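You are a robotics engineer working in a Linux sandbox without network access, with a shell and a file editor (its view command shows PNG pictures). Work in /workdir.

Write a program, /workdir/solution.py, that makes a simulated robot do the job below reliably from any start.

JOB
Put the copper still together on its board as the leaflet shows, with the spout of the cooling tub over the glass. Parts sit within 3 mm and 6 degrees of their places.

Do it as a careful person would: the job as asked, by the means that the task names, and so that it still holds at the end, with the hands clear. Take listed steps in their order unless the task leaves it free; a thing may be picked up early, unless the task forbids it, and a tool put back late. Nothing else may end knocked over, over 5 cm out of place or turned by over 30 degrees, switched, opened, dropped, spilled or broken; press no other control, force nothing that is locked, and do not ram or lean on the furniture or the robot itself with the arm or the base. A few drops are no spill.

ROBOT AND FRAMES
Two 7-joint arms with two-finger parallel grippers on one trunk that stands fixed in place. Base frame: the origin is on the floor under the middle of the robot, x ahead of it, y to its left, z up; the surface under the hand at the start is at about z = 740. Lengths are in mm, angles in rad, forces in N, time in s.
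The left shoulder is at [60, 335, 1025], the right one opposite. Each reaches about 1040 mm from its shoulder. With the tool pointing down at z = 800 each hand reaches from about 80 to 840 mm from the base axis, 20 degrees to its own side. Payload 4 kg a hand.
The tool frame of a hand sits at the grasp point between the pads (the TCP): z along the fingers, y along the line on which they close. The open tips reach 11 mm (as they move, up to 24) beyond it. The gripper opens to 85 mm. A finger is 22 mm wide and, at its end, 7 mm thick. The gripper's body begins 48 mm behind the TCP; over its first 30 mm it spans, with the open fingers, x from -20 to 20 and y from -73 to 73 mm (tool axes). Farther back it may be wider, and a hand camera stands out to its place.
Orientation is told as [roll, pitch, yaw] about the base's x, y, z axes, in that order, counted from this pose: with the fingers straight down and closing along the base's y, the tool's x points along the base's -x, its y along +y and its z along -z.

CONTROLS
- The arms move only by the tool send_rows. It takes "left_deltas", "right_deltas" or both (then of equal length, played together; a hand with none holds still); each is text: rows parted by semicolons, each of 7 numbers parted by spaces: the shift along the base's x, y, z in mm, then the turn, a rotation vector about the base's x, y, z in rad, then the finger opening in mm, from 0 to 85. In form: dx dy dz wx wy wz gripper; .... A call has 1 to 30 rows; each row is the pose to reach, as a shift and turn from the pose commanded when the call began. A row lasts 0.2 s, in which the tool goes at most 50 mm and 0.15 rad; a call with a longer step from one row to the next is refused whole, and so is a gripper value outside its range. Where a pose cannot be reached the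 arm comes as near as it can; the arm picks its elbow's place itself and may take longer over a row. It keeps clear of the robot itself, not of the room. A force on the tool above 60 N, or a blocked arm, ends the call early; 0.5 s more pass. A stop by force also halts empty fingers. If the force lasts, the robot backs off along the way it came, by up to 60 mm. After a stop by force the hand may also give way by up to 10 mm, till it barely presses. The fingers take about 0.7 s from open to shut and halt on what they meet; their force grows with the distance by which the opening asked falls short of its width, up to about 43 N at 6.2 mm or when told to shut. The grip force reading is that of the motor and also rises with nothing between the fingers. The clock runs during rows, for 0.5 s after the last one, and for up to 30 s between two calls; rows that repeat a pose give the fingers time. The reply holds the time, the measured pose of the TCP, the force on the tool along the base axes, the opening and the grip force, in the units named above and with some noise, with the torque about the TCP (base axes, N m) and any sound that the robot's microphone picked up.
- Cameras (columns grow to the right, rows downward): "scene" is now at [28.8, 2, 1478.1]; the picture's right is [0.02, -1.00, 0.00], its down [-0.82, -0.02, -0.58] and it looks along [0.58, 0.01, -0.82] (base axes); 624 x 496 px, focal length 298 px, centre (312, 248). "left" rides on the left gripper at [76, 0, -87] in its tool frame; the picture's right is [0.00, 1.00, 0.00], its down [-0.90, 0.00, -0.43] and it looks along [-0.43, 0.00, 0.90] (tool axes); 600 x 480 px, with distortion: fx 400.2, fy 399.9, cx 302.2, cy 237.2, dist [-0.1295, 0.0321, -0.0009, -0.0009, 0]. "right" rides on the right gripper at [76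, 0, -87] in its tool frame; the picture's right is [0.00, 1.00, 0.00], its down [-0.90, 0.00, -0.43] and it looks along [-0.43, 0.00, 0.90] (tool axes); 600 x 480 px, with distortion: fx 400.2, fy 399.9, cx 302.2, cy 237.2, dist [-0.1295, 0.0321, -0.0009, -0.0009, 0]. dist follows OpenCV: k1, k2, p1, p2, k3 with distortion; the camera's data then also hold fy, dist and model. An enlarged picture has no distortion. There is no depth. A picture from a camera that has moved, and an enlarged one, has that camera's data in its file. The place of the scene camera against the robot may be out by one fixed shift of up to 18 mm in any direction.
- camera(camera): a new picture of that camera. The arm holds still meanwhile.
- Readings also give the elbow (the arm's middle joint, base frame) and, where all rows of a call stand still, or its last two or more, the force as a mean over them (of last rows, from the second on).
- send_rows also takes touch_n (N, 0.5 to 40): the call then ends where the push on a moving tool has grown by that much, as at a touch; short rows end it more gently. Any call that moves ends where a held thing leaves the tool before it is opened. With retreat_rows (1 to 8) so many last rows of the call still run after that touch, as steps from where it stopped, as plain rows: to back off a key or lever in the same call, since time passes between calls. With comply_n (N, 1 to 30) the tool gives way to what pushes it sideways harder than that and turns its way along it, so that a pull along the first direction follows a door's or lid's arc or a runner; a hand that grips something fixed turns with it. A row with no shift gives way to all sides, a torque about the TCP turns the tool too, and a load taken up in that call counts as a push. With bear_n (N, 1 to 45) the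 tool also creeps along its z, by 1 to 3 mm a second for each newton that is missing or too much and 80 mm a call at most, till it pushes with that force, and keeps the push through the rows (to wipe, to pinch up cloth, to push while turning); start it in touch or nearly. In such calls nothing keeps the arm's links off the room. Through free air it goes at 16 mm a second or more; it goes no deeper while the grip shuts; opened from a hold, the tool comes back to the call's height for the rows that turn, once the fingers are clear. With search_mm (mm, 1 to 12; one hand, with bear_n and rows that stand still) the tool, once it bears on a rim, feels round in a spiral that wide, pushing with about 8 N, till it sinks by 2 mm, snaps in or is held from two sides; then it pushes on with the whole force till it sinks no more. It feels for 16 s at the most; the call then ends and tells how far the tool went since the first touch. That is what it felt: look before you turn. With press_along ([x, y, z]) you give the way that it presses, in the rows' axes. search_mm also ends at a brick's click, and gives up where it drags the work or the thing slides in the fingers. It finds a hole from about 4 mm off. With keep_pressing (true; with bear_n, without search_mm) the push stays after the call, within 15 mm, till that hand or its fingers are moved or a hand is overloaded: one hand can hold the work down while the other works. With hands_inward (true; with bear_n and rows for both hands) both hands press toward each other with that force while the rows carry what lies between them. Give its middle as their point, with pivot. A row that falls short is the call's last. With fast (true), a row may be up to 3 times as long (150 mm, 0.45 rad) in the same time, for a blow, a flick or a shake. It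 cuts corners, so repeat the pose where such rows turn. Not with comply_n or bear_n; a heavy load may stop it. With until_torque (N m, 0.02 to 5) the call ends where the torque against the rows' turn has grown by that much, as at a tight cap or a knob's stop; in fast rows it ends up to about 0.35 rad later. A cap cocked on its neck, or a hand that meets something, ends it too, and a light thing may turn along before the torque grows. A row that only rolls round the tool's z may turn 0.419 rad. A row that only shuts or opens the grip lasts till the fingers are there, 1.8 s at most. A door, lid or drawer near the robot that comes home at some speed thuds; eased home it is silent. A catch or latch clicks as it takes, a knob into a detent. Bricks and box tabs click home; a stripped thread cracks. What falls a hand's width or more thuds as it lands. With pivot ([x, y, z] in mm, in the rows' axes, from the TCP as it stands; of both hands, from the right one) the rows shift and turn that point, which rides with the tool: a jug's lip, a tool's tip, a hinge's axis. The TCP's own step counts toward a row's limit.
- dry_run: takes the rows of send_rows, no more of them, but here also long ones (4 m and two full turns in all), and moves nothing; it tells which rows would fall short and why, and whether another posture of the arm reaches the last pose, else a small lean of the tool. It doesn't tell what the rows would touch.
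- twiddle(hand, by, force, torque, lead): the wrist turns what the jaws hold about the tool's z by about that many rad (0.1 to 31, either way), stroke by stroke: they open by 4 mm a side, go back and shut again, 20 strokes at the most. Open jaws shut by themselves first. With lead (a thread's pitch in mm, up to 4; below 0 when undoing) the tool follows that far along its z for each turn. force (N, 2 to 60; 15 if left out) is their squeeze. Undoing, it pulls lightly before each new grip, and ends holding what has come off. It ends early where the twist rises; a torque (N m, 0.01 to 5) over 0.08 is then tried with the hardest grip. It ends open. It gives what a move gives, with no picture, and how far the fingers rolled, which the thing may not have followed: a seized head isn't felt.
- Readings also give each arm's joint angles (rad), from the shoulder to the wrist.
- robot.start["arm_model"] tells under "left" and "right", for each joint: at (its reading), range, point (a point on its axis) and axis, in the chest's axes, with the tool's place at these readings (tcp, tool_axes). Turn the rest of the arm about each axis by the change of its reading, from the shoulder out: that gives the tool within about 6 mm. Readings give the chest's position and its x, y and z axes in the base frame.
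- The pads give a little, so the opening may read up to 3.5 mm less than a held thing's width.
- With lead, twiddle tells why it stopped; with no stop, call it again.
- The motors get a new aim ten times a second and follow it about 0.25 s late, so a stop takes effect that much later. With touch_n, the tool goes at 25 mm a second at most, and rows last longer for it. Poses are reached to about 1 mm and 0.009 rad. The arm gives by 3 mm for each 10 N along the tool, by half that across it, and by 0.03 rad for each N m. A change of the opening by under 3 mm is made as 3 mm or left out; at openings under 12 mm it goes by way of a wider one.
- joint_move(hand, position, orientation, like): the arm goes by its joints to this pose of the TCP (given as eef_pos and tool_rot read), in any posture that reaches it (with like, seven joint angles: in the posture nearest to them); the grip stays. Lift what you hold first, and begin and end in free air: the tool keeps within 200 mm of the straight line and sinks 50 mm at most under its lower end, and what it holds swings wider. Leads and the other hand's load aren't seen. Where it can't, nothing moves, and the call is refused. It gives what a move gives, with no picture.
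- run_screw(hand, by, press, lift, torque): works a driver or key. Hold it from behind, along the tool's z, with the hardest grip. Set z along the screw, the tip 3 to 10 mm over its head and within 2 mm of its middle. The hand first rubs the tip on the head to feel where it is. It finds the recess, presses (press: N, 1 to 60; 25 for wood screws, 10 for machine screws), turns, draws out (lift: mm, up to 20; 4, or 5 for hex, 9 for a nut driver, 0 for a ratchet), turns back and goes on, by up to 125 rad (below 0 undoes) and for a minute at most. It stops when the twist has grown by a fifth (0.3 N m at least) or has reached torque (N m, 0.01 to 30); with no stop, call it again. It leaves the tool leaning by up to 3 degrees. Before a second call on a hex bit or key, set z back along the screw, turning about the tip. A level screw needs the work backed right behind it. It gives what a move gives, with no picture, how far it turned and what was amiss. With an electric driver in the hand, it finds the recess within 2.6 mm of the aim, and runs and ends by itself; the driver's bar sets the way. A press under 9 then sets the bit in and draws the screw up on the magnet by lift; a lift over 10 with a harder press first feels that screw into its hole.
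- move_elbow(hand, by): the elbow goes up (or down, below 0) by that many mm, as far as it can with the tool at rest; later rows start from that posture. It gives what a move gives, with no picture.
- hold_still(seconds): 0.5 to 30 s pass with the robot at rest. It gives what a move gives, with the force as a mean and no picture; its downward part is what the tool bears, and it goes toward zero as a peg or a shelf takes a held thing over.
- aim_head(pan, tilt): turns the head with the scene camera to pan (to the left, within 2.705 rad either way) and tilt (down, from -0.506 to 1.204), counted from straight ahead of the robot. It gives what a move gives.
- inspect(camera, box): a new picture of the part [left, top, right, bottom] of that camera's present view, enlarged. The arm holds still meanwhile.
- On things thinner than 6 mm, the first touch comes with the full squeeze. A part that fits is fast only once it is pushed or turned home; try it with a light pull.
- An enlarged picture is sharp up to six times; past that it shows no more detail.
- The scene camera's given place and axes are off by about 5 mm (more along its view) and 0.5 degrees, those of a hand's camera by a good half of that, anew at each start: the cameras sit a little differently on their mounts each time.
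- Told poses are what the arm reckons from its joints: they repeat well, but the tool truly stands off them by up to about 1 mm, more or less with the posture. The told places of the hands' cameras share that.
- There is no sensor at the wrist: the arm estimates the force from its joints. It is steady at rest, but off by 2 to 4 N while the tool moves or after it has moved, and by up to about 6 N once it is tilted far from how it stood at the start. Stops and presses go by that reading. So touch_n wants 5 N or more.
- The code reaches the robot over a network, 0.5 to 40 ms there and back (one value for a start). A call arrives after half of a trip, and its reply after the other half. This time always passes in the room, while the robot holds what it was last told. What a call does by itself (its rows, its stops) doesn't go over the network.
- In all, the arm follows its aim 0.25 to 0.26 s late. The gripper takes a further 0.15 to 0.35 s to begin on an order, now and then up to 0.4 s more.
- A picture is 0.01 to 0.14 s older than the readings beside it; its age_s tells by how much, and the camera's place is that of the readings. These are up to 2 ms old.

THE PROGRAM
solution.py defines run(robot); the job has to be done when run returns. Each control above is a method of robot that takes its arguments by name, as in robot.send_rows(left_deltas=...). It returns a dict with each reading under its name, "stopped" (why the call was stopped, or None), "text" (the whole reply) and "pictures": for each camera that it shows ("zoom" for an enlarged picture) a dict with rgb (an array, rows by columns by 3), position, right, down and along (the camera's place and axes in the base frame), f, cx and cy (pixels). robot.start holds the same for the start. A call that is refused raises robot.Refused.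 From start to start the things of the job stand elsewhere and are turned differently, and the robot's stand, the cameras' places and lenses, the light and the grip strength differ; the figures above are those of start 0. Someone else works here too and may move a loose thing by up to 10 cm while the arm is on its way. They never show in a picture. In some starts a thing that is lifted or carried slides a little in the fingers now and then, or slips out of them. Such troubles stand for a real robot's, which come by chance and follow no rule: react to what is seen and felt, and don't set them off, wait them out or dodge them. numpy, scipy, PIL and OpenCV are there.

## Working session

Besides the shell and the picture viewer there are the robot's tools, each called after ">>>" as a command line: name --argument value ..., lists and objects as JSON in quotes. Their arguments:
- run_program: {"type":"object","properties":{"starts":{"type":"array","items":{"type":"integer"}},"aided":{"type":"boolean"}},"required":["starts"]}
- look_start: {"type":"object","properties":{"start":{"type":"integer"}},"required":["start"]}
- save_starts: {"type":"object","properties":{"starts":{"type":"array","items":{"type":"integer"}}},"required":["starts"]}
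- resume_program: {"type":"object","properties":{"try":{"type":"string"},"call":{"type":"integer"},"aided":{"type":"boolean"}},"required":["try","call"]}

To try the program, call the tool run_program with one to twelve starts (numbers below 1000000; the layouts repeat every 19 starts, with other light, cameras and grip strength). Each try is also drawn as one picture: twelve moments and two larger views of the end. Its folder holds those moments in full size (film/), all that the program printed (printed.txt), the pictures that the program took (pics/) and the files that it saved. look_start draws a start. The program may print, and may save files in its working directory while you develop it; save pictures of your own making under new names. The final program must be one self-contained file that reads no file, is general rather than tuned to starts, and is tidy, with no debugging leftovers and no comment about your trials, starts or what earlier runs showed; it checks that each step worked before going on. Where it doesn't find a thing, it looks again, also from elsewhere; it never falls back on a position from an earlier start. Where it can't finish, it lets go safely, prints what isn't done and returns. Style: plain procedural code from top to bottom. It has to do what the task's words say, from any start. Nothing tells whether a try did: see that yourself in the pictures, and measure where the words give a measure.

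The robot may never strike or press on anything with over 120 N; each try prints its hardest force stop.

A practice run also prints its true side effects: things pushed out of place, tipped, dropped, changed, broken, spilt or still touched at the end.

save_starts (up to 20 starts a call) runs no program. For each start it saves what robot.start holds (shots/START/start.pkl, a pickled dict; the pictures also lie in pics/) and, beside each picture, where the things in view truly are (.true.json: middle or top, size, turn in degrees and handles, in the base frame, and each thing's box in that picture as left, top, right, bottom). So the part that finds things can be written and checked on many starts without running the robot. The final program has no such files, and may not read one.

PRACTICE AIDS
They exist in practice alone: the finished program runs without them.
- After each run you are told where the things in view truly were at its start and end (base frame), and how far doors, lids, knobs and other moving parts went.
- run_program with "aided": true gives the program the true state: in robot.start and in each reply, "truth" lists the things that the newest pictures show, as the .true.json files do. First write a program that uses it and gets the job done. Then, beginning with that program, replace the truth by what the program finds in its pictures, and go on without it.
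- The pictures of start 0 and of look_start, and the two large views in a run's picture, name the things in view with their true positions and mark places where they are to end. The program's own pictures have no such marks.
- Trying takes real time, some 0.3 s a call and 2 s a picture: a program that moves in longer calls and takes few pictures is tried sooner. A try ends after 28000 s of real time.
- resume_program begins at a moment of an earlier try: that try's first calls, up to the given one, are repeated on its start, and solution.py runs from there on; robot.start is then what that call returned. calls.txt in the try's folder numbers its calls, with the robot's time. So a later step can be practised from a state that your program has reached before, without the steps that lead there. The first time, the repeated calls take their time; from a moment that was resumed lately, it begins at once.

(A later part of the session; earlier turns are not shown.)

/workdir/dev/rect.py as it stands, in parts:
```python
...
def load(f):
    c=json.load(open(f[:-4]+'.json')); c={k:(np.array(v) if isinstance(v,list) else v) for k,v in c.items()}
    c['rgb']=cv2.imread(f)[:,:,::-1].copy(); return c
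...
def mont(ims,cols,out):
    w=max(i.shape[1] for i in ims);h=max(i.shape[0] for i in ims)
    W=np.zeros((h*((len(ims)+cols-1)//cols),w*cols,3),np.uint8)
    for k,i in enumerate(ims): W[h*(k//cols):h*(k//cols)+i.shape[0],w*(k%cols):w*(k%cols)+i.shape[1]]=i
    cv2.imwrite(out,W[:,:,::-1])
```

```bash
cd /workdir; ls; ls dev runs; cat dev/core.py
```

```text
dev
mont.py
pics
runs
shots
solution.py
start0
dev:
__pycache__
core.py
fitshape.py
rect.py
shapes.py
short.py
xlib.py

runs:
002_start8
003_start15
004_start8
005_start3
006_start12
007_start12
008_start8
009_start11
010_start14
010_start6
import cv2
import numpy as np
from scipy.spatial.transform import Rotation

UP = np.array([0.0, 0.0, 1.0])
mounts = {name: np.eye(4) for name in ("scene", "left", "right")}


def frame(position=(0, 0, 0), turn=(0, 0, 0)):
    pose = np.eye(4)
    pose[:3, :3] = Rotation.from_rotvec(turn).as_matrix()
    pose[:3, 3] = position
    return pose


def place(pose, points):
    return np.asarray(points) @ pose[:3, :3].T + pose[:3, 3]


def unit(vectors):
    return vectors / (np.linalg.norm(vectors, axis=-1, keepdims=True) + 1e-12)


inv = np.linalg.inv


def skin(rings, stuff):
    """The surface over a stack of closed rings: quads, and edges with the two quads beside each."""
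    m, n = rings.shape[:2]
    at = np.arange(m * n).reshape(m, n)
    beside = np.roll(at, -1, 1)
    quads = np.stack([at[:-1], beside[:-1], beside[1:], at[1:]], -1).reshape(-1, 4)
    face = at[:-1]
    edges = np.vstack([np.stack([at, beside], -1).reshape(-1, 2), np.stack([at[:-1], at[1:]], -1).reshape(-1, 2)])
    sides = np.vstack([np.stack([np.vstack([face[:1], face]), np.vstack([face, face[-1:]])], -1).reshape(-1, 2),
                       np.stack([face, np.roll(face, 1, 1)], -1).reshape(-1, 2)])
    points = rings.reshape(-1, 3)
    corner = points[quads]
    normals = unit(np.cross(corner[:, 2] - corner[:, 0], corner[:, 3] - corner[:, 1]))
    sharp = (np.sum(normals[sides[:, 0]] * normals[sides[:, 1]], 1) < 0.8) | (sides[:, 0] == sides[:, 1])
    return dict(points=points, quads=quads, normals=normals, edges=edges, sides=sides, sharp=sharp,
                stuff=np.full(len(quads), stuff))


def lathe(profile, stuff, at=(0, 0, 0)):
    r, z = np.array(profile, float).T
    a = np.linspace(0, 2 * np.pi, 48 if r.max() > 13 else 24, endpoint=False)
    return skin(np.stack([np.outer(r, np.cos(a)), np.outer(r, np.sin(a)), np.outer(z, a * 0 + 1)], -1) + at, stuff)


def tube(path, radius, stuff, side=(0, 1, 0)):
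    path = np.array(path, float)
    ahead = unit(np.gradient(path, axis=0))
    u = unit(np.cross(side, ahead))
    a = np.linspace(0, 2 * np.pi, 16, endpoint=False)[:, None]
    return skin(path[:, None] + radius * (np.cos(a) * u[:, None] + np.sin(a) * np.cross(ahead, u)[:, None]), stuff)


def block(layers, stuff):
    """A body of rectangular sections, each given as (x0, x1, y0, y1, z), from the bottom up."""
    rings = np.array([[(x0, y0, z), (x1, y0, z), (x1, y1, z), (x0, y1, z)] for x0, x1, y0, y1, z in layers], float)
    lids = np.repeat(rings.mean(1, keepdims=True), 4, 1)
    return skin(np.concatenate([lids[:1], rings, lids[-1:]]), stuff)


def join(meshes, poses=None):
    out = {key: [] for key in ("points", "quads", "normals", "edges", "sides", "sharp", "stuff")}
    points = quads = 0
    for k, mesh in enumerate(meshes):
        pose = np.eye(4) if poses is None else poses[k]
        out["points"].append(place(pose, mesh["points"]))
        out["normals"].append(mesh["normals"] @ pose[:3, :3].T)
        for key, shift in (("quads", points), ("edges", points), ("sides", quads)):
            out[key].append(mesh[key] + shift)
        for key in ("sharp", "stuff"):
            out[key].append(mesh[key])
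        points += len(mesh["points"])
        quads += len(mesh["quads"])
    return {key: np.concatenate(value) for key, value in out.items()}


def make_view(picture, camera):
    told = np.eye(4)
    axes = np.stack([picture["right"], picture["down"], picture["along"]], 1)
    told[:3, :3] = Rotation.from_matrix(axes).as_matrix()
    told[:3, 3] = picture["position"]
    rgb = np.asarray(picture["rgb"], np.float32)
    level = np.log(cv2.GaussianBlur(rgb, (0, 0), 0.9) + 25)
    tone = cv2.transform(level, np.float32([[1 / 3, 1 / 3, 1 / 3], [1.2, -1.2, 0], [0.4, 0.4, -0.8]]))
    slopes = np.dstack([cv2.Sobel(tone, -1, 1, 0, scale=1 / 8), cv2.Sobel(tone, -1, 0, 1, scale=1 / 8)])
    gx, gy = slopes[..., :3], slopes[..., 3:]
    tensor = np.dstack([(gx * gx).sum(2), (gx * gy).sum(2), (gy * gy).sum(2)])
    grain = float(np.sqrt(np.median(tensor[..., 0] + tensor[..., 2])))
    return dict(camera=camera, told=told, f=picture["f"], centre=np.array([picture["cx"], picture["cy"]]) - 0.5,
                size=np.array(rgb.shape[1::-1]), rgb=rgb, tensor=tensor, grain=grain, blockers=[])


def eye(view):
    return view["told"] @ mounts[view["camera"]]


def pixels(view, local):
    return view["centre"] + view["f"] * local[..., :2] / np.maximum(local[..., 2:], 1.0)


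def facing(mesh, pose):
    """Which quads face a camera, the mesh's pose being given in that camera's frame."""
    return np.sum(mesh["normals"] * (inv(pose)[:3, 3] - mesh["points"][mesh["quads"][:, 0]]), 1) > 0


def hidden(local, bodies):
    """Which of these points, in a camera's frame, lie behind one of the (mesh, pose in that frame)."""
    ray = local[:, :2] / local[:, 2:]
    out = np.zeros(len(local), bool)
    for mesh, pose in bodies:
        corner = place(pose, mesh["points"])[mesh["quads"]]
        flat = corner[..., :2] / np.maximum(corner[..., 2:], 1.0)
        low, high = flat.min(1), flat.max(1)
        keep = np.flatnonzero(facing(mesh, pose) & (corner[..., 2].min(1) > 5)
                              & (high > ray.min(0)).all(1) & (low < ray.max(0)).all(1))
        low, high = low[keep], high[keep]
        i, k = np.nonzero((ray[:, :1] > low[:, 0]) & (ray[:, :1] < high[:, 0])
                          & (ray[:, 1:] > low[:, 1]) & (ray[:, 1:] < high[:, 1]))
        k = keep[k]
        a = flat[k] - ray[i, None]
        b = np.roll(a, -1, 1)
        inside = (a[..., 0] * b[..., 1] - a[..., 1] * b[..., 0] < 1e-12).all(1)
        normal = mesh["normals"][k] @ pose[:3, :3].T
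        share = np.sum(normal * corner[k, 0], 1) / np.minimum(np.sum(normal * local[i], 1), -1e-9)
        out[i[inside & ((1 - share) * local[i, 2] > 1.0)]] = True
    return out


def outline(mesh, pose, view, others=(), count=500):
    """Points on the edges of the mesh that this view shows, with their tangents, in the mesh's frame."""
    to_eye = inv(eye(view))
    local = to_eye @ pose
    front = facing(mesh, local)[mesh["sides"]]
    chosen = np.flatnonzero((front[:, 0] != front[:, 1]) | (mesh["sharp"] & front.any(1)))
    ends = mesh["points"][mesh["edges"][chosen]]
    flat = pixels(view, place(local, ends))
    length = np.linalg.norm(flat[:, 1] - flat[:, 0], axis=1)
    length *= (flat.max(1) > 0).all(1) & (flat.min(1) < view["size"]).all(1)
    total = np.cumsum(np.minimum(length, 900))
    marks = np.arange(0.5, total[-1], max(2.5, total[-1] / count))
    k = np.searchsorted(total, marks)
    share = (total[k] - marks) / np.minimum(length[k], 900)
    points = ends[k, 0] + share[:, None] * (ends[k, 1] - ends[k, 0])
    seen = place(local, points)
    at = pixels(view, seen)
    keep = np.flatnonzero((at > 3).all(1) & (at < view["size"] - 4).all(1) & (seen[:, 2] > 20))
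    if len(keep):
        bodies = [(m, to_eye @ p) for m, p in [(mesh, pose), *others, *view["blockers"]]]
        keep = keep[~hidden(seen[keep], bodies)]
    return points[keep], unit(ends[k, 1] - ends[k, 0])[keep], chosen[k][keep], share[keep]


def across(view, local, points, tangents):
    """The pixels of outline points and the unit normals of the outline there."""
    at = pixels(view, place(local, points))
    along = unit(pixels(view, place(local, points + 0.1 * tangents)) - at)
    return at, np.stack([-along[:, 1], along[:, 0]], 1)


def strength(view, at, normal):
    """From 0 to 1, how clear an edge with this normal runs through each pixel."""
    at = at.astype(np.float32)
    xx, xy, yy = np.moveaxis(cv2.remap(view["tensor"], at[..., 0], at[..., 1], cv2.INTER_LINEAR), -1, 0)
    nx, ny = normal[..., 0], normal[..., 1]
    square = nx * nx * xx + 2 * nx * ny * xy + ny * ny * yy
    slope = np.sqrt(np.maximum(square - 3 * (xx + yy - square), 0))
    return slope, slope ** 2 / (slope ** 2 + (2.0 * view["grain"]) ** 2) * (0.6 + 0.4 * slope / (slope + 0.04))


def edges_near(view, at, normal, span):
    """For each outline point the offsets of the four best edges along its normal, and their weights."""
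    steps = np.arange(-span - 1, span + 2.0)
    slope, clear = strength(view, at[:, None] + steps[:, None] * normal[:, None], normal[:, None])
    before, here, after = slope[:, :-2], slope[:, 1:-1], slope[:, 2:]
    weight = clear[:, 1:-1] * ((here > before) & (here >= after))
    offset = steps[1:-1] + 0.5 * (after - before) / np.maximum(2 * here - before - after, 1e-9)
    best = np.argsort(-weight, 1)[:, :4]
    weight = np.take_along_axis(weight, best, 1)
    return np.take_along_axis(offset, best, 1) * (weight > 0), weight
```

```bash
cd /workdir; cat dev/shapes.py; cat dev/fitshape.py; cat dev/xlib.py; cat dev/rect.py; cat solution.py
```

```text
from core import *
def bend(pts,rad,n=5):
    pts=np.array(pts,float); out=[pts[0]]
    for a,b,c in zip(pts,pts[1:],pts[2:]):
        u,v=unit(a-b),unit(c-b)
        for t in np.linspace(0,1,n): out.append(b+rad*((1-t)**2*u+t*t*v))
    return np.array(out+[pts[-1]])
def cup(ro,ri,ch,z0,z1): return [(ro,z0),(ro,z1),(ri+ch,z1),(ri,z1-ch),(ri,z0)]
S={}
S['still board']=(dict(t=18,ro=10,ri=5.2,ch=2.3,h=26,R=52,xa=-95,xb=55,xc=133.3,bo=27.5,bi=23.7,bc=1.5,bh=24,go=20.7,gi=17,gh=23,L=165,W=68),
 lambda p:[block([(-p.L,p.L,-p.W,p.W,0),(-p.L,p.L,-p.W,p.W,p.t)],'wood')]+
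 [lathe(cup(p.ro,p.ri,p.ch,p.t,p.h),'brass',(x+p.R*np.cos(a),p.R*np.sin(a),0)) for x,a0 in((p.xa,90),(p.xb,60)) for a in np.radians(a0+np.array([0,120,240]))]+
 [lathe(cup(p.bo,p.bi,p.bc,p.t,p.bh),'brass',(p.xa,0,0)),lathe(cup(p.go,p.gi,p.bc,p.t,p.gh),'brass',(p.xc,0,0))])
S['spirit burner']=(dict(r=23,z1=20,r2=19,z2=23,r3=7,z3=26,z4=31,r5=3.5,z5=36),
 lambda p:[lathe([(0,0),(p.r-1.5,0),(p.r,1.5),(p.r,p.z1),(p.r2,p.z2),(p.r3,p.z3),(p.r3,p.z4),(0,p.z4)],'brass'),lathe([(p.r5,p.z4),(p.r5,p.z5-1),(p.r5-1,p.z5),(0,p.z5)],'white')])
S['iron tripod']=(dict(ro=49,ri=42,z0=42,z1=54,ch=2,R=52,rl=4.5,zl=52,cl=1.2),
 lambda p:[lathe([(p.ri,p.z0)]+cup(p.ro,p.ri,p.ch,p.z0,p.z1),'iron')]+[lathe([(0,0),(p.rl-p.cl,0),(p.rl,p.cl),(p.rl,p.zl-1),(p.rl-1,p.zl),(0,p.zl)],'iron',(p.R*np.cos(a),p.R*np.sin(a),0)) for a in np.radians([0,120,240])])
S['copper boiler']=(dict(r0=41,z0=6,r1=49,r2=56,z2=22,z3=34,r4=51,z4=46,r5=29.3,z5=68,h=86,ri=25.3,ch=2,zl=72,rl=21),
 lambda p:[lathe([(0,0),(p.r0-1.5,0),(p.r0,1.5),(p.r0,p.z0),(p.r1,p.z0),(p.r2,p.z2),(p.r2,p.z3),(p.r4,p.z4),(p.r5,p.z5),(p.r5,p.h),(p.ri+p.ch,p.h),(p.ri,p.h-p.ch),(p.ri,p.zl),(p.rl,p.zl),(p.rl,p.zl-4),(0,p.zl-60)],'copper')])
S['brass sieve']=(dict(r=24.6,t=4,rs=3,zs=24,rk=6.5,h=38,ch=1),
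 lambda p:[lathe([(0,0),(p.r-1,0),(p.r,1),(p.r,p.t),(p.rs,p.t),(p.rs,p.zs),(p.rk,p.zs),(p.rk,p.h-p.ch),(p.rk-p.ch,p.h),(0,p.h)],'brass')])
S['onion head']=(dict(r0=24.6,z0=9,r1=29.5,r2=37.5,z2=22,z3=32,r4=35,z4=39,r5=12,z5=57,h=74,ri=6.5,ch=2.2),
 lambda p:[lathe([(0,0),(p.r0-1.5,0),(p.r0,1.5),(p.r0,p.z0),(p.r1,p.z0),(p.r2,p.z2),(p.r2,p.z3),(p.r4,p.z4),(p.r5,p.z5),(p.r5,p.h),(p.ri+p.ch,p.h),(p.ri,p.h-p.ch),(p.ri,p.h-16),(0,p.h-16)],'copper')])
S['tasting glass']=(dict(r0=16.3,r1=20,h=44,ri=18),
 lambda p:[lathe([(0,0),(p.r0,0),(p.r1,p.h),(p.ri,p.h),(14,7),(0,7)],'glass')])
S['cooling tub']=(dict(r0=41,z0=6,r1=45,r2=48,z2=79,r3=49,h=82,ri=45,rb=41,zb=10,rs=3.5,za=21,xs=74,zs=18,ze=8),
 lambda p:[lathe([(0,0),(p.r0-1.5,0),(p.r0,1.5),(p.r0,p.z0),(p.r1,p.z0),(p.r2,p.z2),(p.r3,p.z2+1),(p.r3,p.h),(p.ri,p.h),(p.rb,p.zb),(0,p.zb)],'copper'),
  tube(bend([(44,0,p.za),(p.xs,0,p.zs),(p.xs,0,p.ze)],6),p.rs,'brass')])
def helix(p):
    a=np.linspace(0,8*np.pi,81)
    return np.stack([p.R*np.cos(a),p.R*np.sin(a),p.za+(p.zb-p.za)*a/a[-1]],1)
S['copper coil']=(dict(r=40.3,t=4,R=29,rt=4,za=8,zb=59,xm=10,ym=8,zm=64,rs=12,z0=76,z1=84,h=104,ri=6.5,ch=2.2),
 lambda p:[lathe([(0,0),(p.r-1.5,0),(p.r,1.5),(p.r,p.t),(0,p.t)],'copper'),tube(helix(p),p.rt,'copper',UP),tube([(p.R,0,p.zb),(p.xm,p.ym,p.zm),(0,0,p.z0+2)],p.rt,'copper',UP),
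 lathe([(5,p.z0),(p.rs,p.z1),(p.rs,p.h),(p.ri+p.ch,p.h),(p.ri,p.h-p.ch),(p.ri,p.h-16),(0,p.h-16)],'copper')])
def plug(p,x,z): return lathe([(0,z),(p.rp-1.5,z),(p.rp,z+1.5),(p.rp,z+p.lp),(p.rf,z+p.lp),(p.rf,z+p.lp+p.tf),(0,z+p.lp+p.tf)],'brass',(x,0,0))
S['swan neck']=(dict(a=75,rp=6,lp=13,rf=9.5,tf=5,dz=34,rt=5.8,za=83,zb=57,rb=16,xs=-50,rs=8,h=101,ri=3.6,ch=2),
 lambda p:[tube(bend([(-p.a,0,p.dz+p.lp+p.tf),(-p.a,0,p.za),(p.a,0,p.zb),(p.a,0,p.lp+p.tf)],p.rb,7),p.rt,'copper'),plug(p,-p.a,p.dz),plug(p,p.a,0),
 lathe([(0,77),(p.rs,77),(p.rs,p.h),(p.ri+p.ch,p.h),(p.ri,p.h-p.ch),(p.ri,p.h-14),(0,p.h-14)],'brass',(p.xs,0,0))])
S['dial thermometer']=(dict(rs=3,z0=13,r0=8,z1=16,r=15,h=28,rf=13.3),
 lambda p:[lathe([(0,0),(1.5,0),(p.rs,2),(p.rs,p.z0),(p.r0,p.z0),(p.r,p.z1),(p.r,p.h-1),(p.rf,p.h)],'steel'),lathe([(p.rf,p.h),(0,p.h)],'white')])
S['thermometer rest']=(dict(t=5,r=16,h=19,ri=3.7,ch=1),
 lambda p:[block([(-25,25,-25,25,0),(-25,25,-25,25,p.t)],'white'),lathe(cup(p.r,p.ri,p.ch,p.t,p.h),'white')])
S['pipe rest']=(dict(t=5,r=14,ha=55,hb=21),
 lambda p:[block([(-95,95,-24,24,0),(-95,95,-24,24,p.t)],'white'),lathe(cup(p.r,6.6,1.5,p.t,p.ha),'white',(-75,0,0)),lathe(cup(p.r,6.6,1.5,p.t,p.hb),'white',(75,0,0))])
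import sys,pickle,types
from shapes import *
from rect import mont
np.set_printoptions(precision=2,suppress=True,linewidth=200)
o,T=pickle.load(open('/workdir/runs/009_start11/views.pkl','rb'))
def build(name,d): return join(S[name][1](types.SimpleNamespace(**d)))
def truthpose(name):
    t=[x for x in T if x['name']==name][0]; a=np.radians(t['yaw'])
    P=frame([*t['centre'][:2],t['foot_top_z'][0]],[0,0,a])
    if name=='cooling tub': P=P@frame([-13.5,0,0])
    if name=='iron tripod': P=P@frame([-3.6,0,0])
    return P
def fitshape(name,cam=False,spans=(14,9,6,4,3),psig=1.0):
    d=dict(S[name][0]); keys=list(d); d0=np.array([d[k] for k in keys],float); n=len(keys)
    vs=[make_view(x[2],x[4]) for x in o if x[0]==name]; P0=truthpose(name)
    told=[v['told'].copy() for v in vs]; m0={k:v.copy() for k,v in mounts.items()}
    N=n+4+12+3*len(vs); x=np.zeros(N)
    sig=np.r_[[psig]*n,3,3,0.2,0.05,([3,3,3,.006,.006,.006] if cam else [1e-4]*3+[1e-7]*3)*2,[0.3]*(3*len(vs))]
    for k in ('h','xa','xb','R') if name!='copper boiler' and name!='onion head' else ('h',):
        if k in keys and cam: sig[keys.index(k)]=0.02
    if cam: sig[n+2]=0.02
    def setup(x):
        P=frame(P0[:3,3]+x[n:n+3],[0,0,x[n+3]])@frame(turn=Rotation.from_matrix(P0[:3,:3]).as_rotvec())
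        for j,h in enumerate(('left','right')): mounts[h]=m0[h]@frame(x[n+4+6*j:n+7+6*j],x[n+7+6*j:n+10+6*j])
        for j,v in enumerate(vs): v['told']=frame(x[n+16+3*j:n+19+3*j])@told[j]
        return build(name,dict(zip(keys,d0+x[:n]))),P
    for si,span in enumerate(spans):
        mesh,P=setup(x); sm=[]
        for v in vs:
            pts,tan,e,sh=outline(mesh,P,v,count=900); at,nr=across(v,inv(eye(v))@P,pts,tan); off,w=edges_near(v,at,nr,span); sm.append((e,sh,at,nr,off,w))
        def res(x):
            mesh,P=setup(x); out=[]
            for v,(e,sh,at,nr,_,_) in zip(vs,sm):
                en=mesh['points'][mesh['edges'][e]]; p=en[:,0]+sh[:,None]*(en[:,1]-en[:,0])
                out.append(np.sum((pixels(v,place(inv(eye(v))@P,p))-at)*nr,1))
            return np.concatenate(out)
        r0=res(x); J=np.stack([(res(x+1e-4*np.eye(N)[k])-r0)/1e-4 for k in range(N)],1)
        off=np.vstack([s[4] for s in sm]); w=np.vstack([s[5] for s in sm]); dx=np.zeros(N)
        sg=sig.copy()
        if span>6: sg[:n]=0.02
        for s in np.geomspace(span/2,max(0.7,span/6),8):
            e=off-(J@dx)[:,None]; g=w*np.exp(-e*e/(2*s*s)); g/=g.sum(1,keepdims=True)+0.15
            W=g.sum(1)/(s*s*4); H=J.T@(J*W[:,None])+np.diag(1/sg**2)
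            dx+=np.linalg.solve(H,J.T@((g*e).sum(1)/(s*s*4))-(x+dx)/sg**2)
        x+=dx
    mesh,P=setup(x); sd=np.sqrt(np.diag(np.linalg.inv(H)))
    print(name,'pose',x[n:n+3],round(np.degrees(x[n+3]),2),'support %.2f'%(g.sum(1)>0.4).mean(),'viewshift',x[n+16:].reshape(-1,3).std(0))
    print('   ',', '.join('%s=%.2f%s'%(k,a,'?' if s>0.25 else '') for k,a,s in zip(keys,d0+x[:n],sd)))
    if cam: print(x[n+4:n+16].reshape(2,6)*[1,1,1,57.3,57.3,57.3])
    ims=[]
    for v in vs:
        im=np.ascontiguousarray((255*(v['rgb']/255)**0.7).astype(np.uint8))
        for p in pixels(v,place(inv(eye(v))@P,outline(mesh,P,v,count=700)[0])): cv2.circle(im,(int(p[0]*16),int(p[1]*16)),12,(0,255,255),-1,cv2.LINE_AA,4)
        ims.append(im)
    return ims
if __name__=='__main__':
    allims={}
    allims['still board']=fitshape('still board',True,(20,14,9,6,4,3))
    for name in S:
        if name!='still board': allims[name]=fitshape(name)
    pickle.dump(allims,open('/tmp/ims.pkl','wb'))
    mont([allims['still board'][k] for k in (0,5,14)],3,'/workdir/pics/a.png')
import numpy as np, time, pickle
from scipy.spatial.transform import Rotation as Rot
R0=np.diag([-1.,1,-1])
G={}
def upd(r):
    G['r']=r; return r
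def pose(h):
    r=G['r']; return np.array(r[h+'_eef_pos'],float), Rot.from_euler('xyz',r[h+'_tool_rot']).as_matrix()@R0
def rz(a): return Rot.from_rotvec([0,0,a]).as_matrix()
def rowsto(h,p,R,g,step=45,ang=0.14):
    p0,Rc=pose(h); d=np.array(p,float)-p0; w=Rot.from_matrix(R@Rc.T).as_rotvec()
    n=int(max(1,np.ceil(np.linalg.norm(d)/step),np.ceil(np.linalg.norm(w)/ang)))
    return ';'.join(' '.join('%.4f'%v for v in [*(d*k/n),*(w*k/n),g]) for k in range(1,n+1))
def go(robot,h,p,R,g=85,step=45,**kw):
    r=upd(robot.send_rows(**{h+'_deltas':rowsto(h,p,R,g,step)},**kw))
    if r['stopped']: print('stopped',r['stopped'])
    return r
def proj(c,P):
    d=np.array(P,float)-c['position']; x=d@c['right']/(d@c['along']); y=d@c['down']/(d@c['along'])
    if 'dist' in c:
        k1,k2,p1,p2,k3=c['dist']; r2=x*x+y*y; s=1+k1*r2+k2*r2*r2
        x,y=x*s+2*p1*x*y+p2*(r2+2*x*x),y*s+p1*(r2+2*y*y)+2*p2*x*y
    return np.array([c['cx']+c['f']*x,c['cy']+c.get('fy',c['f'])*y])
def thing(name,k=0):
    return [t for t in G['truth'] if t['name']==name][k]
def zoom(robot,h,P,size,tag=None):
    c=G.get('cam')
    if c is None or G.get('camh')!=h: c=snap(robot,h)
    u=proj(c,P); d=(np.array(P)-c['position'])@c['along']; s=max(size*c['f']/d/2,40)
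    w=s*1.25; H,W=c['rgb'].shape[:2]
    u=np.clip(u,[w,s],[W-w,H-s])
    return robot.inspect(camera=h,box=[int(u[0]-w),int(u[1]-s),int(u[0]+w),int(u[1]+s)])['pictures']['zoom']
CAM=np.array([76,0,-87.]); CR=np.array([[0,1,0],[-0.902,0,-0.4317],[-0.4317,0,0.902]])
def camof(h):
    p,R=pose(h)
    return dict(position=p+R@CAM,right=R@CR[0],down=R@CR[1],along=R@CR[2],f=400,cx=301,cy=239,dist=[-0.13,0.03,0,0,0],rgb=np.zeros((480,600,3)))
def snap(robot,h):
    return camof(h)
def lookpose(P,az,el,dist,up=0.2):
    # camera at distance dist from P, seen from azimuth az (direction from P to camera), elevation el; P appears above the centre by 'up' rad
    d=-np.array([np.cos(az)*np.cos(el),np.sin(az)*np.cos(el),np.sin(el)])
    c=np.array(P)-d*dist
    tilt=(np.pi/2-el)+up-0.4464
    R=rz(az+np.pi)@Rot.from_rotvec([0,-tilt,0]).as_matrix()@R0
    return c-R@CAM,R
def jmove(robot,h,p,R):
    e=Rot.from_matrix(R@R0.T).as_euler('xyz')
    return upd(robot.joint_move(hand=h,position=[float(v) for v in p],orientation=[float(v) for v in e]))
import json,numpy as np,cv2
def load(f):
    c=json.load(open(f[:-4]+'.json')); c={k:(np.array(v) if isinstance(v,list) else v) for k,v in c.items()}
    c['rgb']=cv2.imread(f)[:,:,::-1].copy(); return c
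def proj(c,P):
    d=P-c['position']; z=d@c['along']; return np.stack([c['cx']+c['f']*(d@c['right'])/z,c['cy']+c['f']*(d@c['down'])/z],-1)
def rect(c,O,ur,zr,s,u=None,v=np.array([0,0,1.]),gain=1.0):
    O=np.array(O,float)
    if u is None:
        d=O-c['position']; u=np.array([d[1],-d[0],0]); u/=np.linalg.norm(u)
    U,Z=np.meshgrid(np.arange(ur[0],ur[1],1/s),np.arange(zr[1],zr[0],-1/s))
    p=proj(c,O+U[...,None]*u+Z[...,None]*v).astype(np.float32)
    im=cv2.remap(c['rgb'],p[...,0],p[...,1],cv2.INTER_CUBIC)
    im=(255*(im/255.)**0.7).astype(np.uint8)
    g=im.copy()
    for a in range(int(np.ceil(ur[0]/5))*5,int(ur[1]),5):
        x=int(round((a-ur[0])*s)); cv2.line(g,(x,0),(x,g.shape[0]),(0,255,255) if a%10==0 else (0,120,255),1)
        if a%10==0: cv2.putText(im,str(a),(x+2,12),0,0.4,(255,255,0),1); cv2.putText(g,str(a),(x+2,12),0,0.4,(255,255,0),1)
    for a in range(int(np.ceil(zr[0]/5))*5,int(zr[1]),5):
        y=int(round((zr[1]-a)*s)); cv2.line(g,(0,y),(g.shape[1],y),(0,255,255) if a%10==0 else (0,120,255),1)
        if a%10==0: cv2.putText(im,str(a),(2,y-2),0,0.4,(255,255,0),1); cv2.putText(g,str(a),(2,y-2),0,0.4,(255,255,0),1)
    return (im*0.65+g*0.35).astype(np.uint8)
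def mont(ims,cols,out):
    w=max(i.shape[1] for i in ims);h=max(i.shape[0] for i in ims)
    W=np.zeros((h*((len(ims)+cols-1)//cols),w*cols,3),np.uint8)
    for k,i in enumerate(ims): W[h*(k//cols):h*(k//cols)+i.shape[0],w*(k%cols):w*(k%cols)+i.shape[1]]=i
    cv2.imwrite(out,W[:,:,::-1])
import sys; sys.path.insert(0,'/workdir/dev')
from xlib import *
def run(robot):
    upd(robot.start); out=[]
    for h,s in (('left',1),('right',-1)):
        p,R=pose(h); go(robot,h,[p[0],p[1],1095],R)
        go(robot,h,[380,s*500,1095],rz(s*1.6)@R0)
        go(robot,h,[230,s*680,1095],rz(s*3.0)@R0)
        r=upd(robot.move_elbow(hand=h,by=300)); print(r[h+'_joint angles'],r[h+'_elbow'])
    robot.aim_head(pan=0,tilt=0.98)
    r=robot.camera(camera='scene'); c=r['pictures']['scene']; out.append(c)
    for x0,x1 in ((170,540),(440,960)):
        for y0,y1 in ((-730,-200),(-280,280),(200,730)):
            u=np.array([proj(c,[x,y,z]) for x in (x0,x1) for y in (y0,y1) for z in (740,840)])
            b=np.r_[np.clip(u.min(0),0,[624,496]),np.clip(u.max(0),0,[624,496])].round().astype(int).tolist()
            z=robot.inspect(camera='scene',box=b); out.append(z['pictures']['zoom'])
    pickle.dump((out,z['truth']),open('views.pkl','wb'))
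```

View /workdir/start0/pics/000_scene.png

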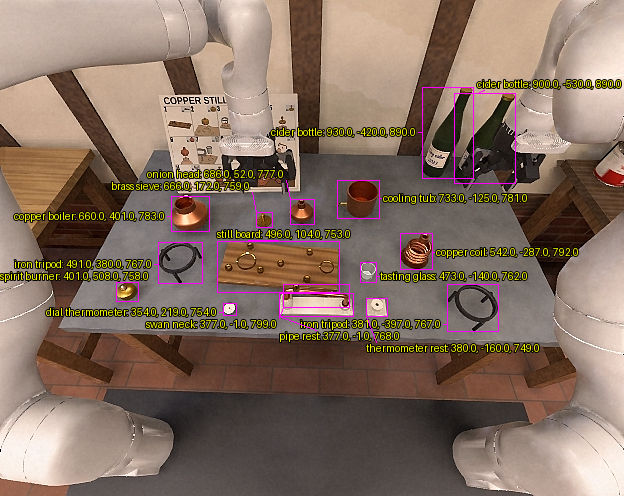

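```bash
cd /workdir; ls pics start0 start0/pics shots/0 shots/0/pics; python3 -c "
import pickle
s=pickle.load(open('shots/0/start.pkl','rb'))
for k,v in s.items():
    if k=='pictures':
        for c,p in v.items(): print(c,{a:(b if a!='rgb' else b.shape) for a,b in p.items()})
    else: print(k,':',v)
"; cat shots/0/pics/000_scene.true.json | head -80
```

```text
pics:
a.png
b.png
scenes0.png
scenes1.png
scenes2.png

shots/0:
pics
start.pkl

shots/0/pics:
000_left.json
000_left.png
000_left.true.json
000_right.json
000_right.png
000_right.true.json
000_scene.json
000_scene.png
000_scene.true.json

start0:
pics

start0/pics:
000_left.json
000_left.png
000_right.json
000_right.png
000_scene.json
000_scene.png
stopped : None
text : time: 0.0
left_eef_pos: [529.3, 122.4, 1015.7]
left_tool_rot: [0.0, 0.0, 0.0]
left_wrist_force: [0.0, 0.0, 0.0]
left_ft_torque: [0.0, 0.0, 0.0]
left_gripper_width: 85.3
left_gripper_force: 0.1
left_joint angles: [0.077, 0.586, -0.616, 1.257, 0.33, 1.398, 2.475]
left_elbow: [290.0, 318.9, 1377.1]
right_eef_pos: [565.7, -383.3, 1007.1]
right_tool_rot: [0.0, 0.0, 0.0]
right_wrist_force: [0.0, 0.0, 0.0]
right_ft_torque: [0.0, 0.0, 0.0]
right_gripper_width: 85.3
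right_gripper_force: 0.1
right_joint angles: [0.393, 0.607, 0.901, 1.335, -0.469, 1.417, -2.655]
right_elbow: [289.0, -243.0, 1367.0]
chest position: [-0.1, 0.2, 1024.8]
chest axes: [[1.0, 0.0004, 0.0], [-0.0004, 1.0, 0.0], [0.0, 0.0, 1.0]]
head pan, tilt: [0.023, 0.955]
time : 0.0
left_eef_pos : [529.3, 122.4, 1015.7]
left_tool_rot : [0.0, 0.0, 0.0]
left_wrist_force : [0.0, 0.0, 0.0]
left_ft_torque : [0.0, 0.0, 0.0]
left_gripper_width : 85.3
left_gripper_force : 0.1
left_joint angles : [0.077, 0.586, -0.616, 1.257, 0.33, 1.398, 2.475]
left_elbow : [290.0, 318.9, 1377.1]
right_eef_pos : [565.7, -383.3, 1007.1]
right_tool_rot : [0.0, 0.0, 0.0]
right_wrist_force : [0.0, 0.0, 0.0]
right_ft_torque : [0.0, 0.0, 0.0]
right_gripper_width : 85.3
right_gripper_force : 0.1
right_joint angles : [0.393, 0.607, 0.901, 1.335, -0.469, 1.417, -2.655]
right_elbow : [289.0, -243.0, 1367.0]
chest position : [-0.1, 0.2, 1024.8]
chest axes : [[1.0, 0.0004, 0.0], [-0.0004, 1.0, 0.0], [0.0, 0.0, 1.0]]
head pan, tilt : [0.023, 0.955]
scene {'position': array([  28.8,    2. , 1478.1]), 'right': array([ 0.0235, -0.9997,  0.    ]), 'down': array([-0.8162, -0.0192, -0.5774]), 'along': array([ 0.5773,  0.0136, -0.8164]), 'f': 298.2, 'cx': 312.0, 'cy': 248.0, 'age_s': 0.044, 'rgb': (496, 624, 3)}
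right {'position': array([ 489.9, -383.7, 1094.5]), 'right': array([-9.e-04,  1.e+00, -0.e+00]), 'down': array([9.020e-01, 9.000e-04, 4.317e-01]), 'along': array([ 4.317e-01,  4.000e-04, -9.020e-01]), 'f': 400.2, 'cx': 302.2, 'cy': 237.2, 'fy': 399.9, 'dist': array([-0.1295,  0.0321, -0.0009, -0.0009,  0.    ]), 'model': 'radial', 'age_s': 0.036, 'rgb': (480, 600, 3)}
left {'position': array([ 452.7,  122.7, 1103.1]), 'right': array([-3.e-04,  1.e+00,  6.e-04]), 'down': array([0.9021, 0.    , 0.4316]), 'along': array([ 4.316e-01,  6.000e-04, -9.021e-01]), 'f': 400.2, 'cx': 302.2, 'cy': 237.2, 'fy': 399.9, 'dist': array([-0.1295,  0.0321, -0.0009, -0.0009,  0.    ]), 'model': 'radial', 'age_s': 0.022, 'rgb': (480, 600, 3)}
arm_model : {'left': {'at': [0.07645, 0.58678, -0.6154, 1.25594, 0.33057, 1.39836, 2.47505], 'range': [[-3.05433, 3.05433], [-2.19911, 2.19911], [-3.05433, 3.05433], [0.03491, 2.53073], [-3.05433, 3.05433], [-2.04204, 2.04204], [-3.05433, 3.05433]], 'point': [[60.0, 330.0, -128.4], [60.4, 335.4, 0.0], [177.0, 332.8, 175.2], [289.7, 319.0, 352.4], [447.5, 186.9, 318.6], [529.4, 122.2, 300.4], [529.2, 122.1, 133.0]], 'axis': [[0.0, 0.0, -1.0], [0.0763, 0.9971, 0.0], [0.552, -0.0423, 0.8328], [0.5417, 0.7775, -0.3196], [0.7737, -0.6097, -0.172], [0.619, 0.7854, 0.0002], [-0.0002, 0.0004, -1.0]], 'slides': [False, False, False, False, False, False, False], 'tcp': [529.2, 122.2, -9.1], 'tool_axes': [[-1.0, 0.0009, 0.0002], [0.0009, 1.0, 0.0004], [-0.0002, 0.0004, -1.0]]}, 'right': {'at': [0.3934, 0.60755, 0.90094, 1.33448, -0.46984, 1.41791, -2.6543], 'range': [[-3.05433, 3.05433], [-2.19911, 2.19911], [-3.05433, 3.05433], [0.03491, 2.53073], [-3.05433, 3.05433], [-2.04204, 2.04204], [-3.05433, 3.05433]], 'point': [[60.0, -330.0, -128.4], [62.1, -335.0, 0.0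], [175.4, -294.8, 172.7], [288.6, -243.6, 342.6], [472.9, -334.8, 308.0], [565.5, -383.7, 291.9], [565.6, -383.5, 124.4]], 'axis': [[0.0, 0.0, 1.0], [-0.3833, 0.9236, 0.0], [-0.5272, -0.2188, -0.8211], [0.3565, 0.8202, -0.4475], [-0.8733, 0.4628, 0.1524], [0.4682, 0.8836, 0.0], [0.0, -0.0001, 1.0]], 'slides': [False, False, False, False, False, False, False], 'tcp': [565.6, -383.5, -17.6], 'tool_axes': [[-1.0, 0.0001, 0.0], [0.0001, 1.0, 0.0001], [0.0, 0.0001, -1.0]]}}
{"time_s": 0.0, "things": [{"name": "still board", "centre": [496.0, 104.0, 753.0], "size": [330.0, 136.0, 26.0], "yaw": -93.0, "tilt": 0, "foot_top_z": [740.0, 766.0], "box": [217, 241, 339, 292]}, {"name": "spirit burner", "centre": [401.0, 508.0, 758.0], "size": [46.0, 46.0, 36.0], "yaw": 161.0, "tilt": 0, "foot_top_z": [740.0, 776.0], "box": [116, 282, 138, 301]}, {"name": "iron tripod", "centre": [491.0, 380.0, 767.0], "size": [106.0, 99.0, 54.0], "yaw": -53.0, "tilt": 0, "foot_top_z": [740.0, 794.0], "box": [158, 242, 202, 283]}, {"name": "iron tripod", "centre": [381.0, -397.0, 767.0], "size": [106.0, 99.0, 54.0], "yaw": 60.0, "tilt": 0, "foot_top_z": [740.0, 794.0], "box": [447, 284, 498, 331]}, {"name": "copper boiler", "centre": [660.0, 401.0, 783.0], "size": [112.0, 112.0, 86.0], "yaw": -79.0, "tilt": 0, "foot_top_z": [740.0, 826.0], "box": [171, 196, 209, 231]}, {"name": "brass sieve", "centre": [666.0, 172.0, 759.0], "size": [49.0, 49.0, 38.0], "yaw": -4.0, "tilt": 0, "foot_top_z": [740.0, 778.0], "box": [256, 212, 272, 227]}, {"name": "onion head", "centre": [686.0, 52.0, 777.0], "size": [75.0, 75.0, 74.0], "yaw": 86.0, "tilt": 0, "foot_top_z": [740.0, 814.0], "box": [290, 199, 314, 224]}, {"name": "tasting glass", "centre": [473.0, -140.0, 762.0], "size": [40.0, 40.0, 44.0], "yaw": 116.0, "tilt":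 0, "foot_top_z": [740.0, 784.0], "box": [360, 262, 376, 282]}, {"name": "cooling tub", "centre": [733.0, -125.0, 781.0], "size": [125.0, 98.0, 82.0], "yaw": 87.0, "tilt": 0, "foot_top_z": [740.0, 822.0], "box": [337, 180, 379, 218]}, {"name": "copper coil", "centre": [542.0, -287.0, 792.0], "size": [81.0, 81.0, 104.0], "yaw": -63.0, "tilt": 0, "foot_top_z": [740.0, 844.0], "box": [400, 233, 432, 269]}, {"name": "swan neck", "centre": [377.0, -1.0, 799.0], "size": [169.0, 19.0, 101.0], "yaw": -89.0, "tilt": 0, "foot_top_z": [748.0, 849.0], "box": [283, 284, 349, 307]}, {"name": "dial thermometer", "centre": [354.0, 219.0, 754.0], "size": [30.0, 30.0, 28.0], "yaw": 68.0, "tilt": 0, "foot_top_z": [740.0, 768.0], "box": [223, 303, 236, 315]}, {"name": "pipe rest", "centre": [377.0, -1.0, 768.0], "size": [190.0, 48.0, 56.0], "yaw": -89.0, "tilt": 0, "foot_top_z": [740.0, 795.0], "box": [279, 293, 353, 316]}, {"name": "thermometer rest", "centre": [380.0, -160.0, 749.0], "size": [50.0, 50.0, 19.0], "yaw": -90.0, "tilt": 0, "foot_top_z": [740.0, 759.0], "box": [366, 298, 387, 316]}, {"name": "cider bottle", "centre": [900.0, -530.0, 890.0], "size": [80.0, 80.0, 300.0], "yaw": -129.0, "tilt": 0, "foot_top_z": [740.0, 1040.0], "box": [454, 93, 515, 183]}, {"name": "cider bottle", "centre": [930.0, -420.0, 890.0], "size": [80.0, 80.0, 300.0], "yaw": -133.0, "tilt": 0, "foot_top_z": [740.0, 1040.0], "box": [422, 87, 473, 178]}]}
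```

```bash
cd /workdir; python3 -c "
import sys;sys.path.insert(0,'dev')
import pickle
from rect import mont
o,T=pickle.load(open('runs/010_start14/views.pkl','rb'))
print([(round(p['f']),p['rgb'].shape) for p in o])
mont([p['rgb'] for p in o[1:]],3,'pics/a.png')
o,T=pickle.load(open('runs/010_start6/views.pkl','rb'))
print([(round(p['f']),p['rgb'].shape) for p in o])
mont([p['rgb'] for p in o[1:]],3,'pics/b.png')
"
```

```text
[(311, (496, 624, 3)), (803, (496, 624, 3)), (677, (496, 624, 3)), (799, (496, 624, 3)), (793, (496, 624, 3)), (844, (496, 624, 3)), (796, (496, 624, 3))]
[(310, (496, 624, 3)), (795, (496, 624, 3)), (678, (496, 624, 3)), (795, (496, 624, 3)), (795, (496, 624, 3)), (844, (496, 624, 3)), (792, (496, 624, 3))]
```

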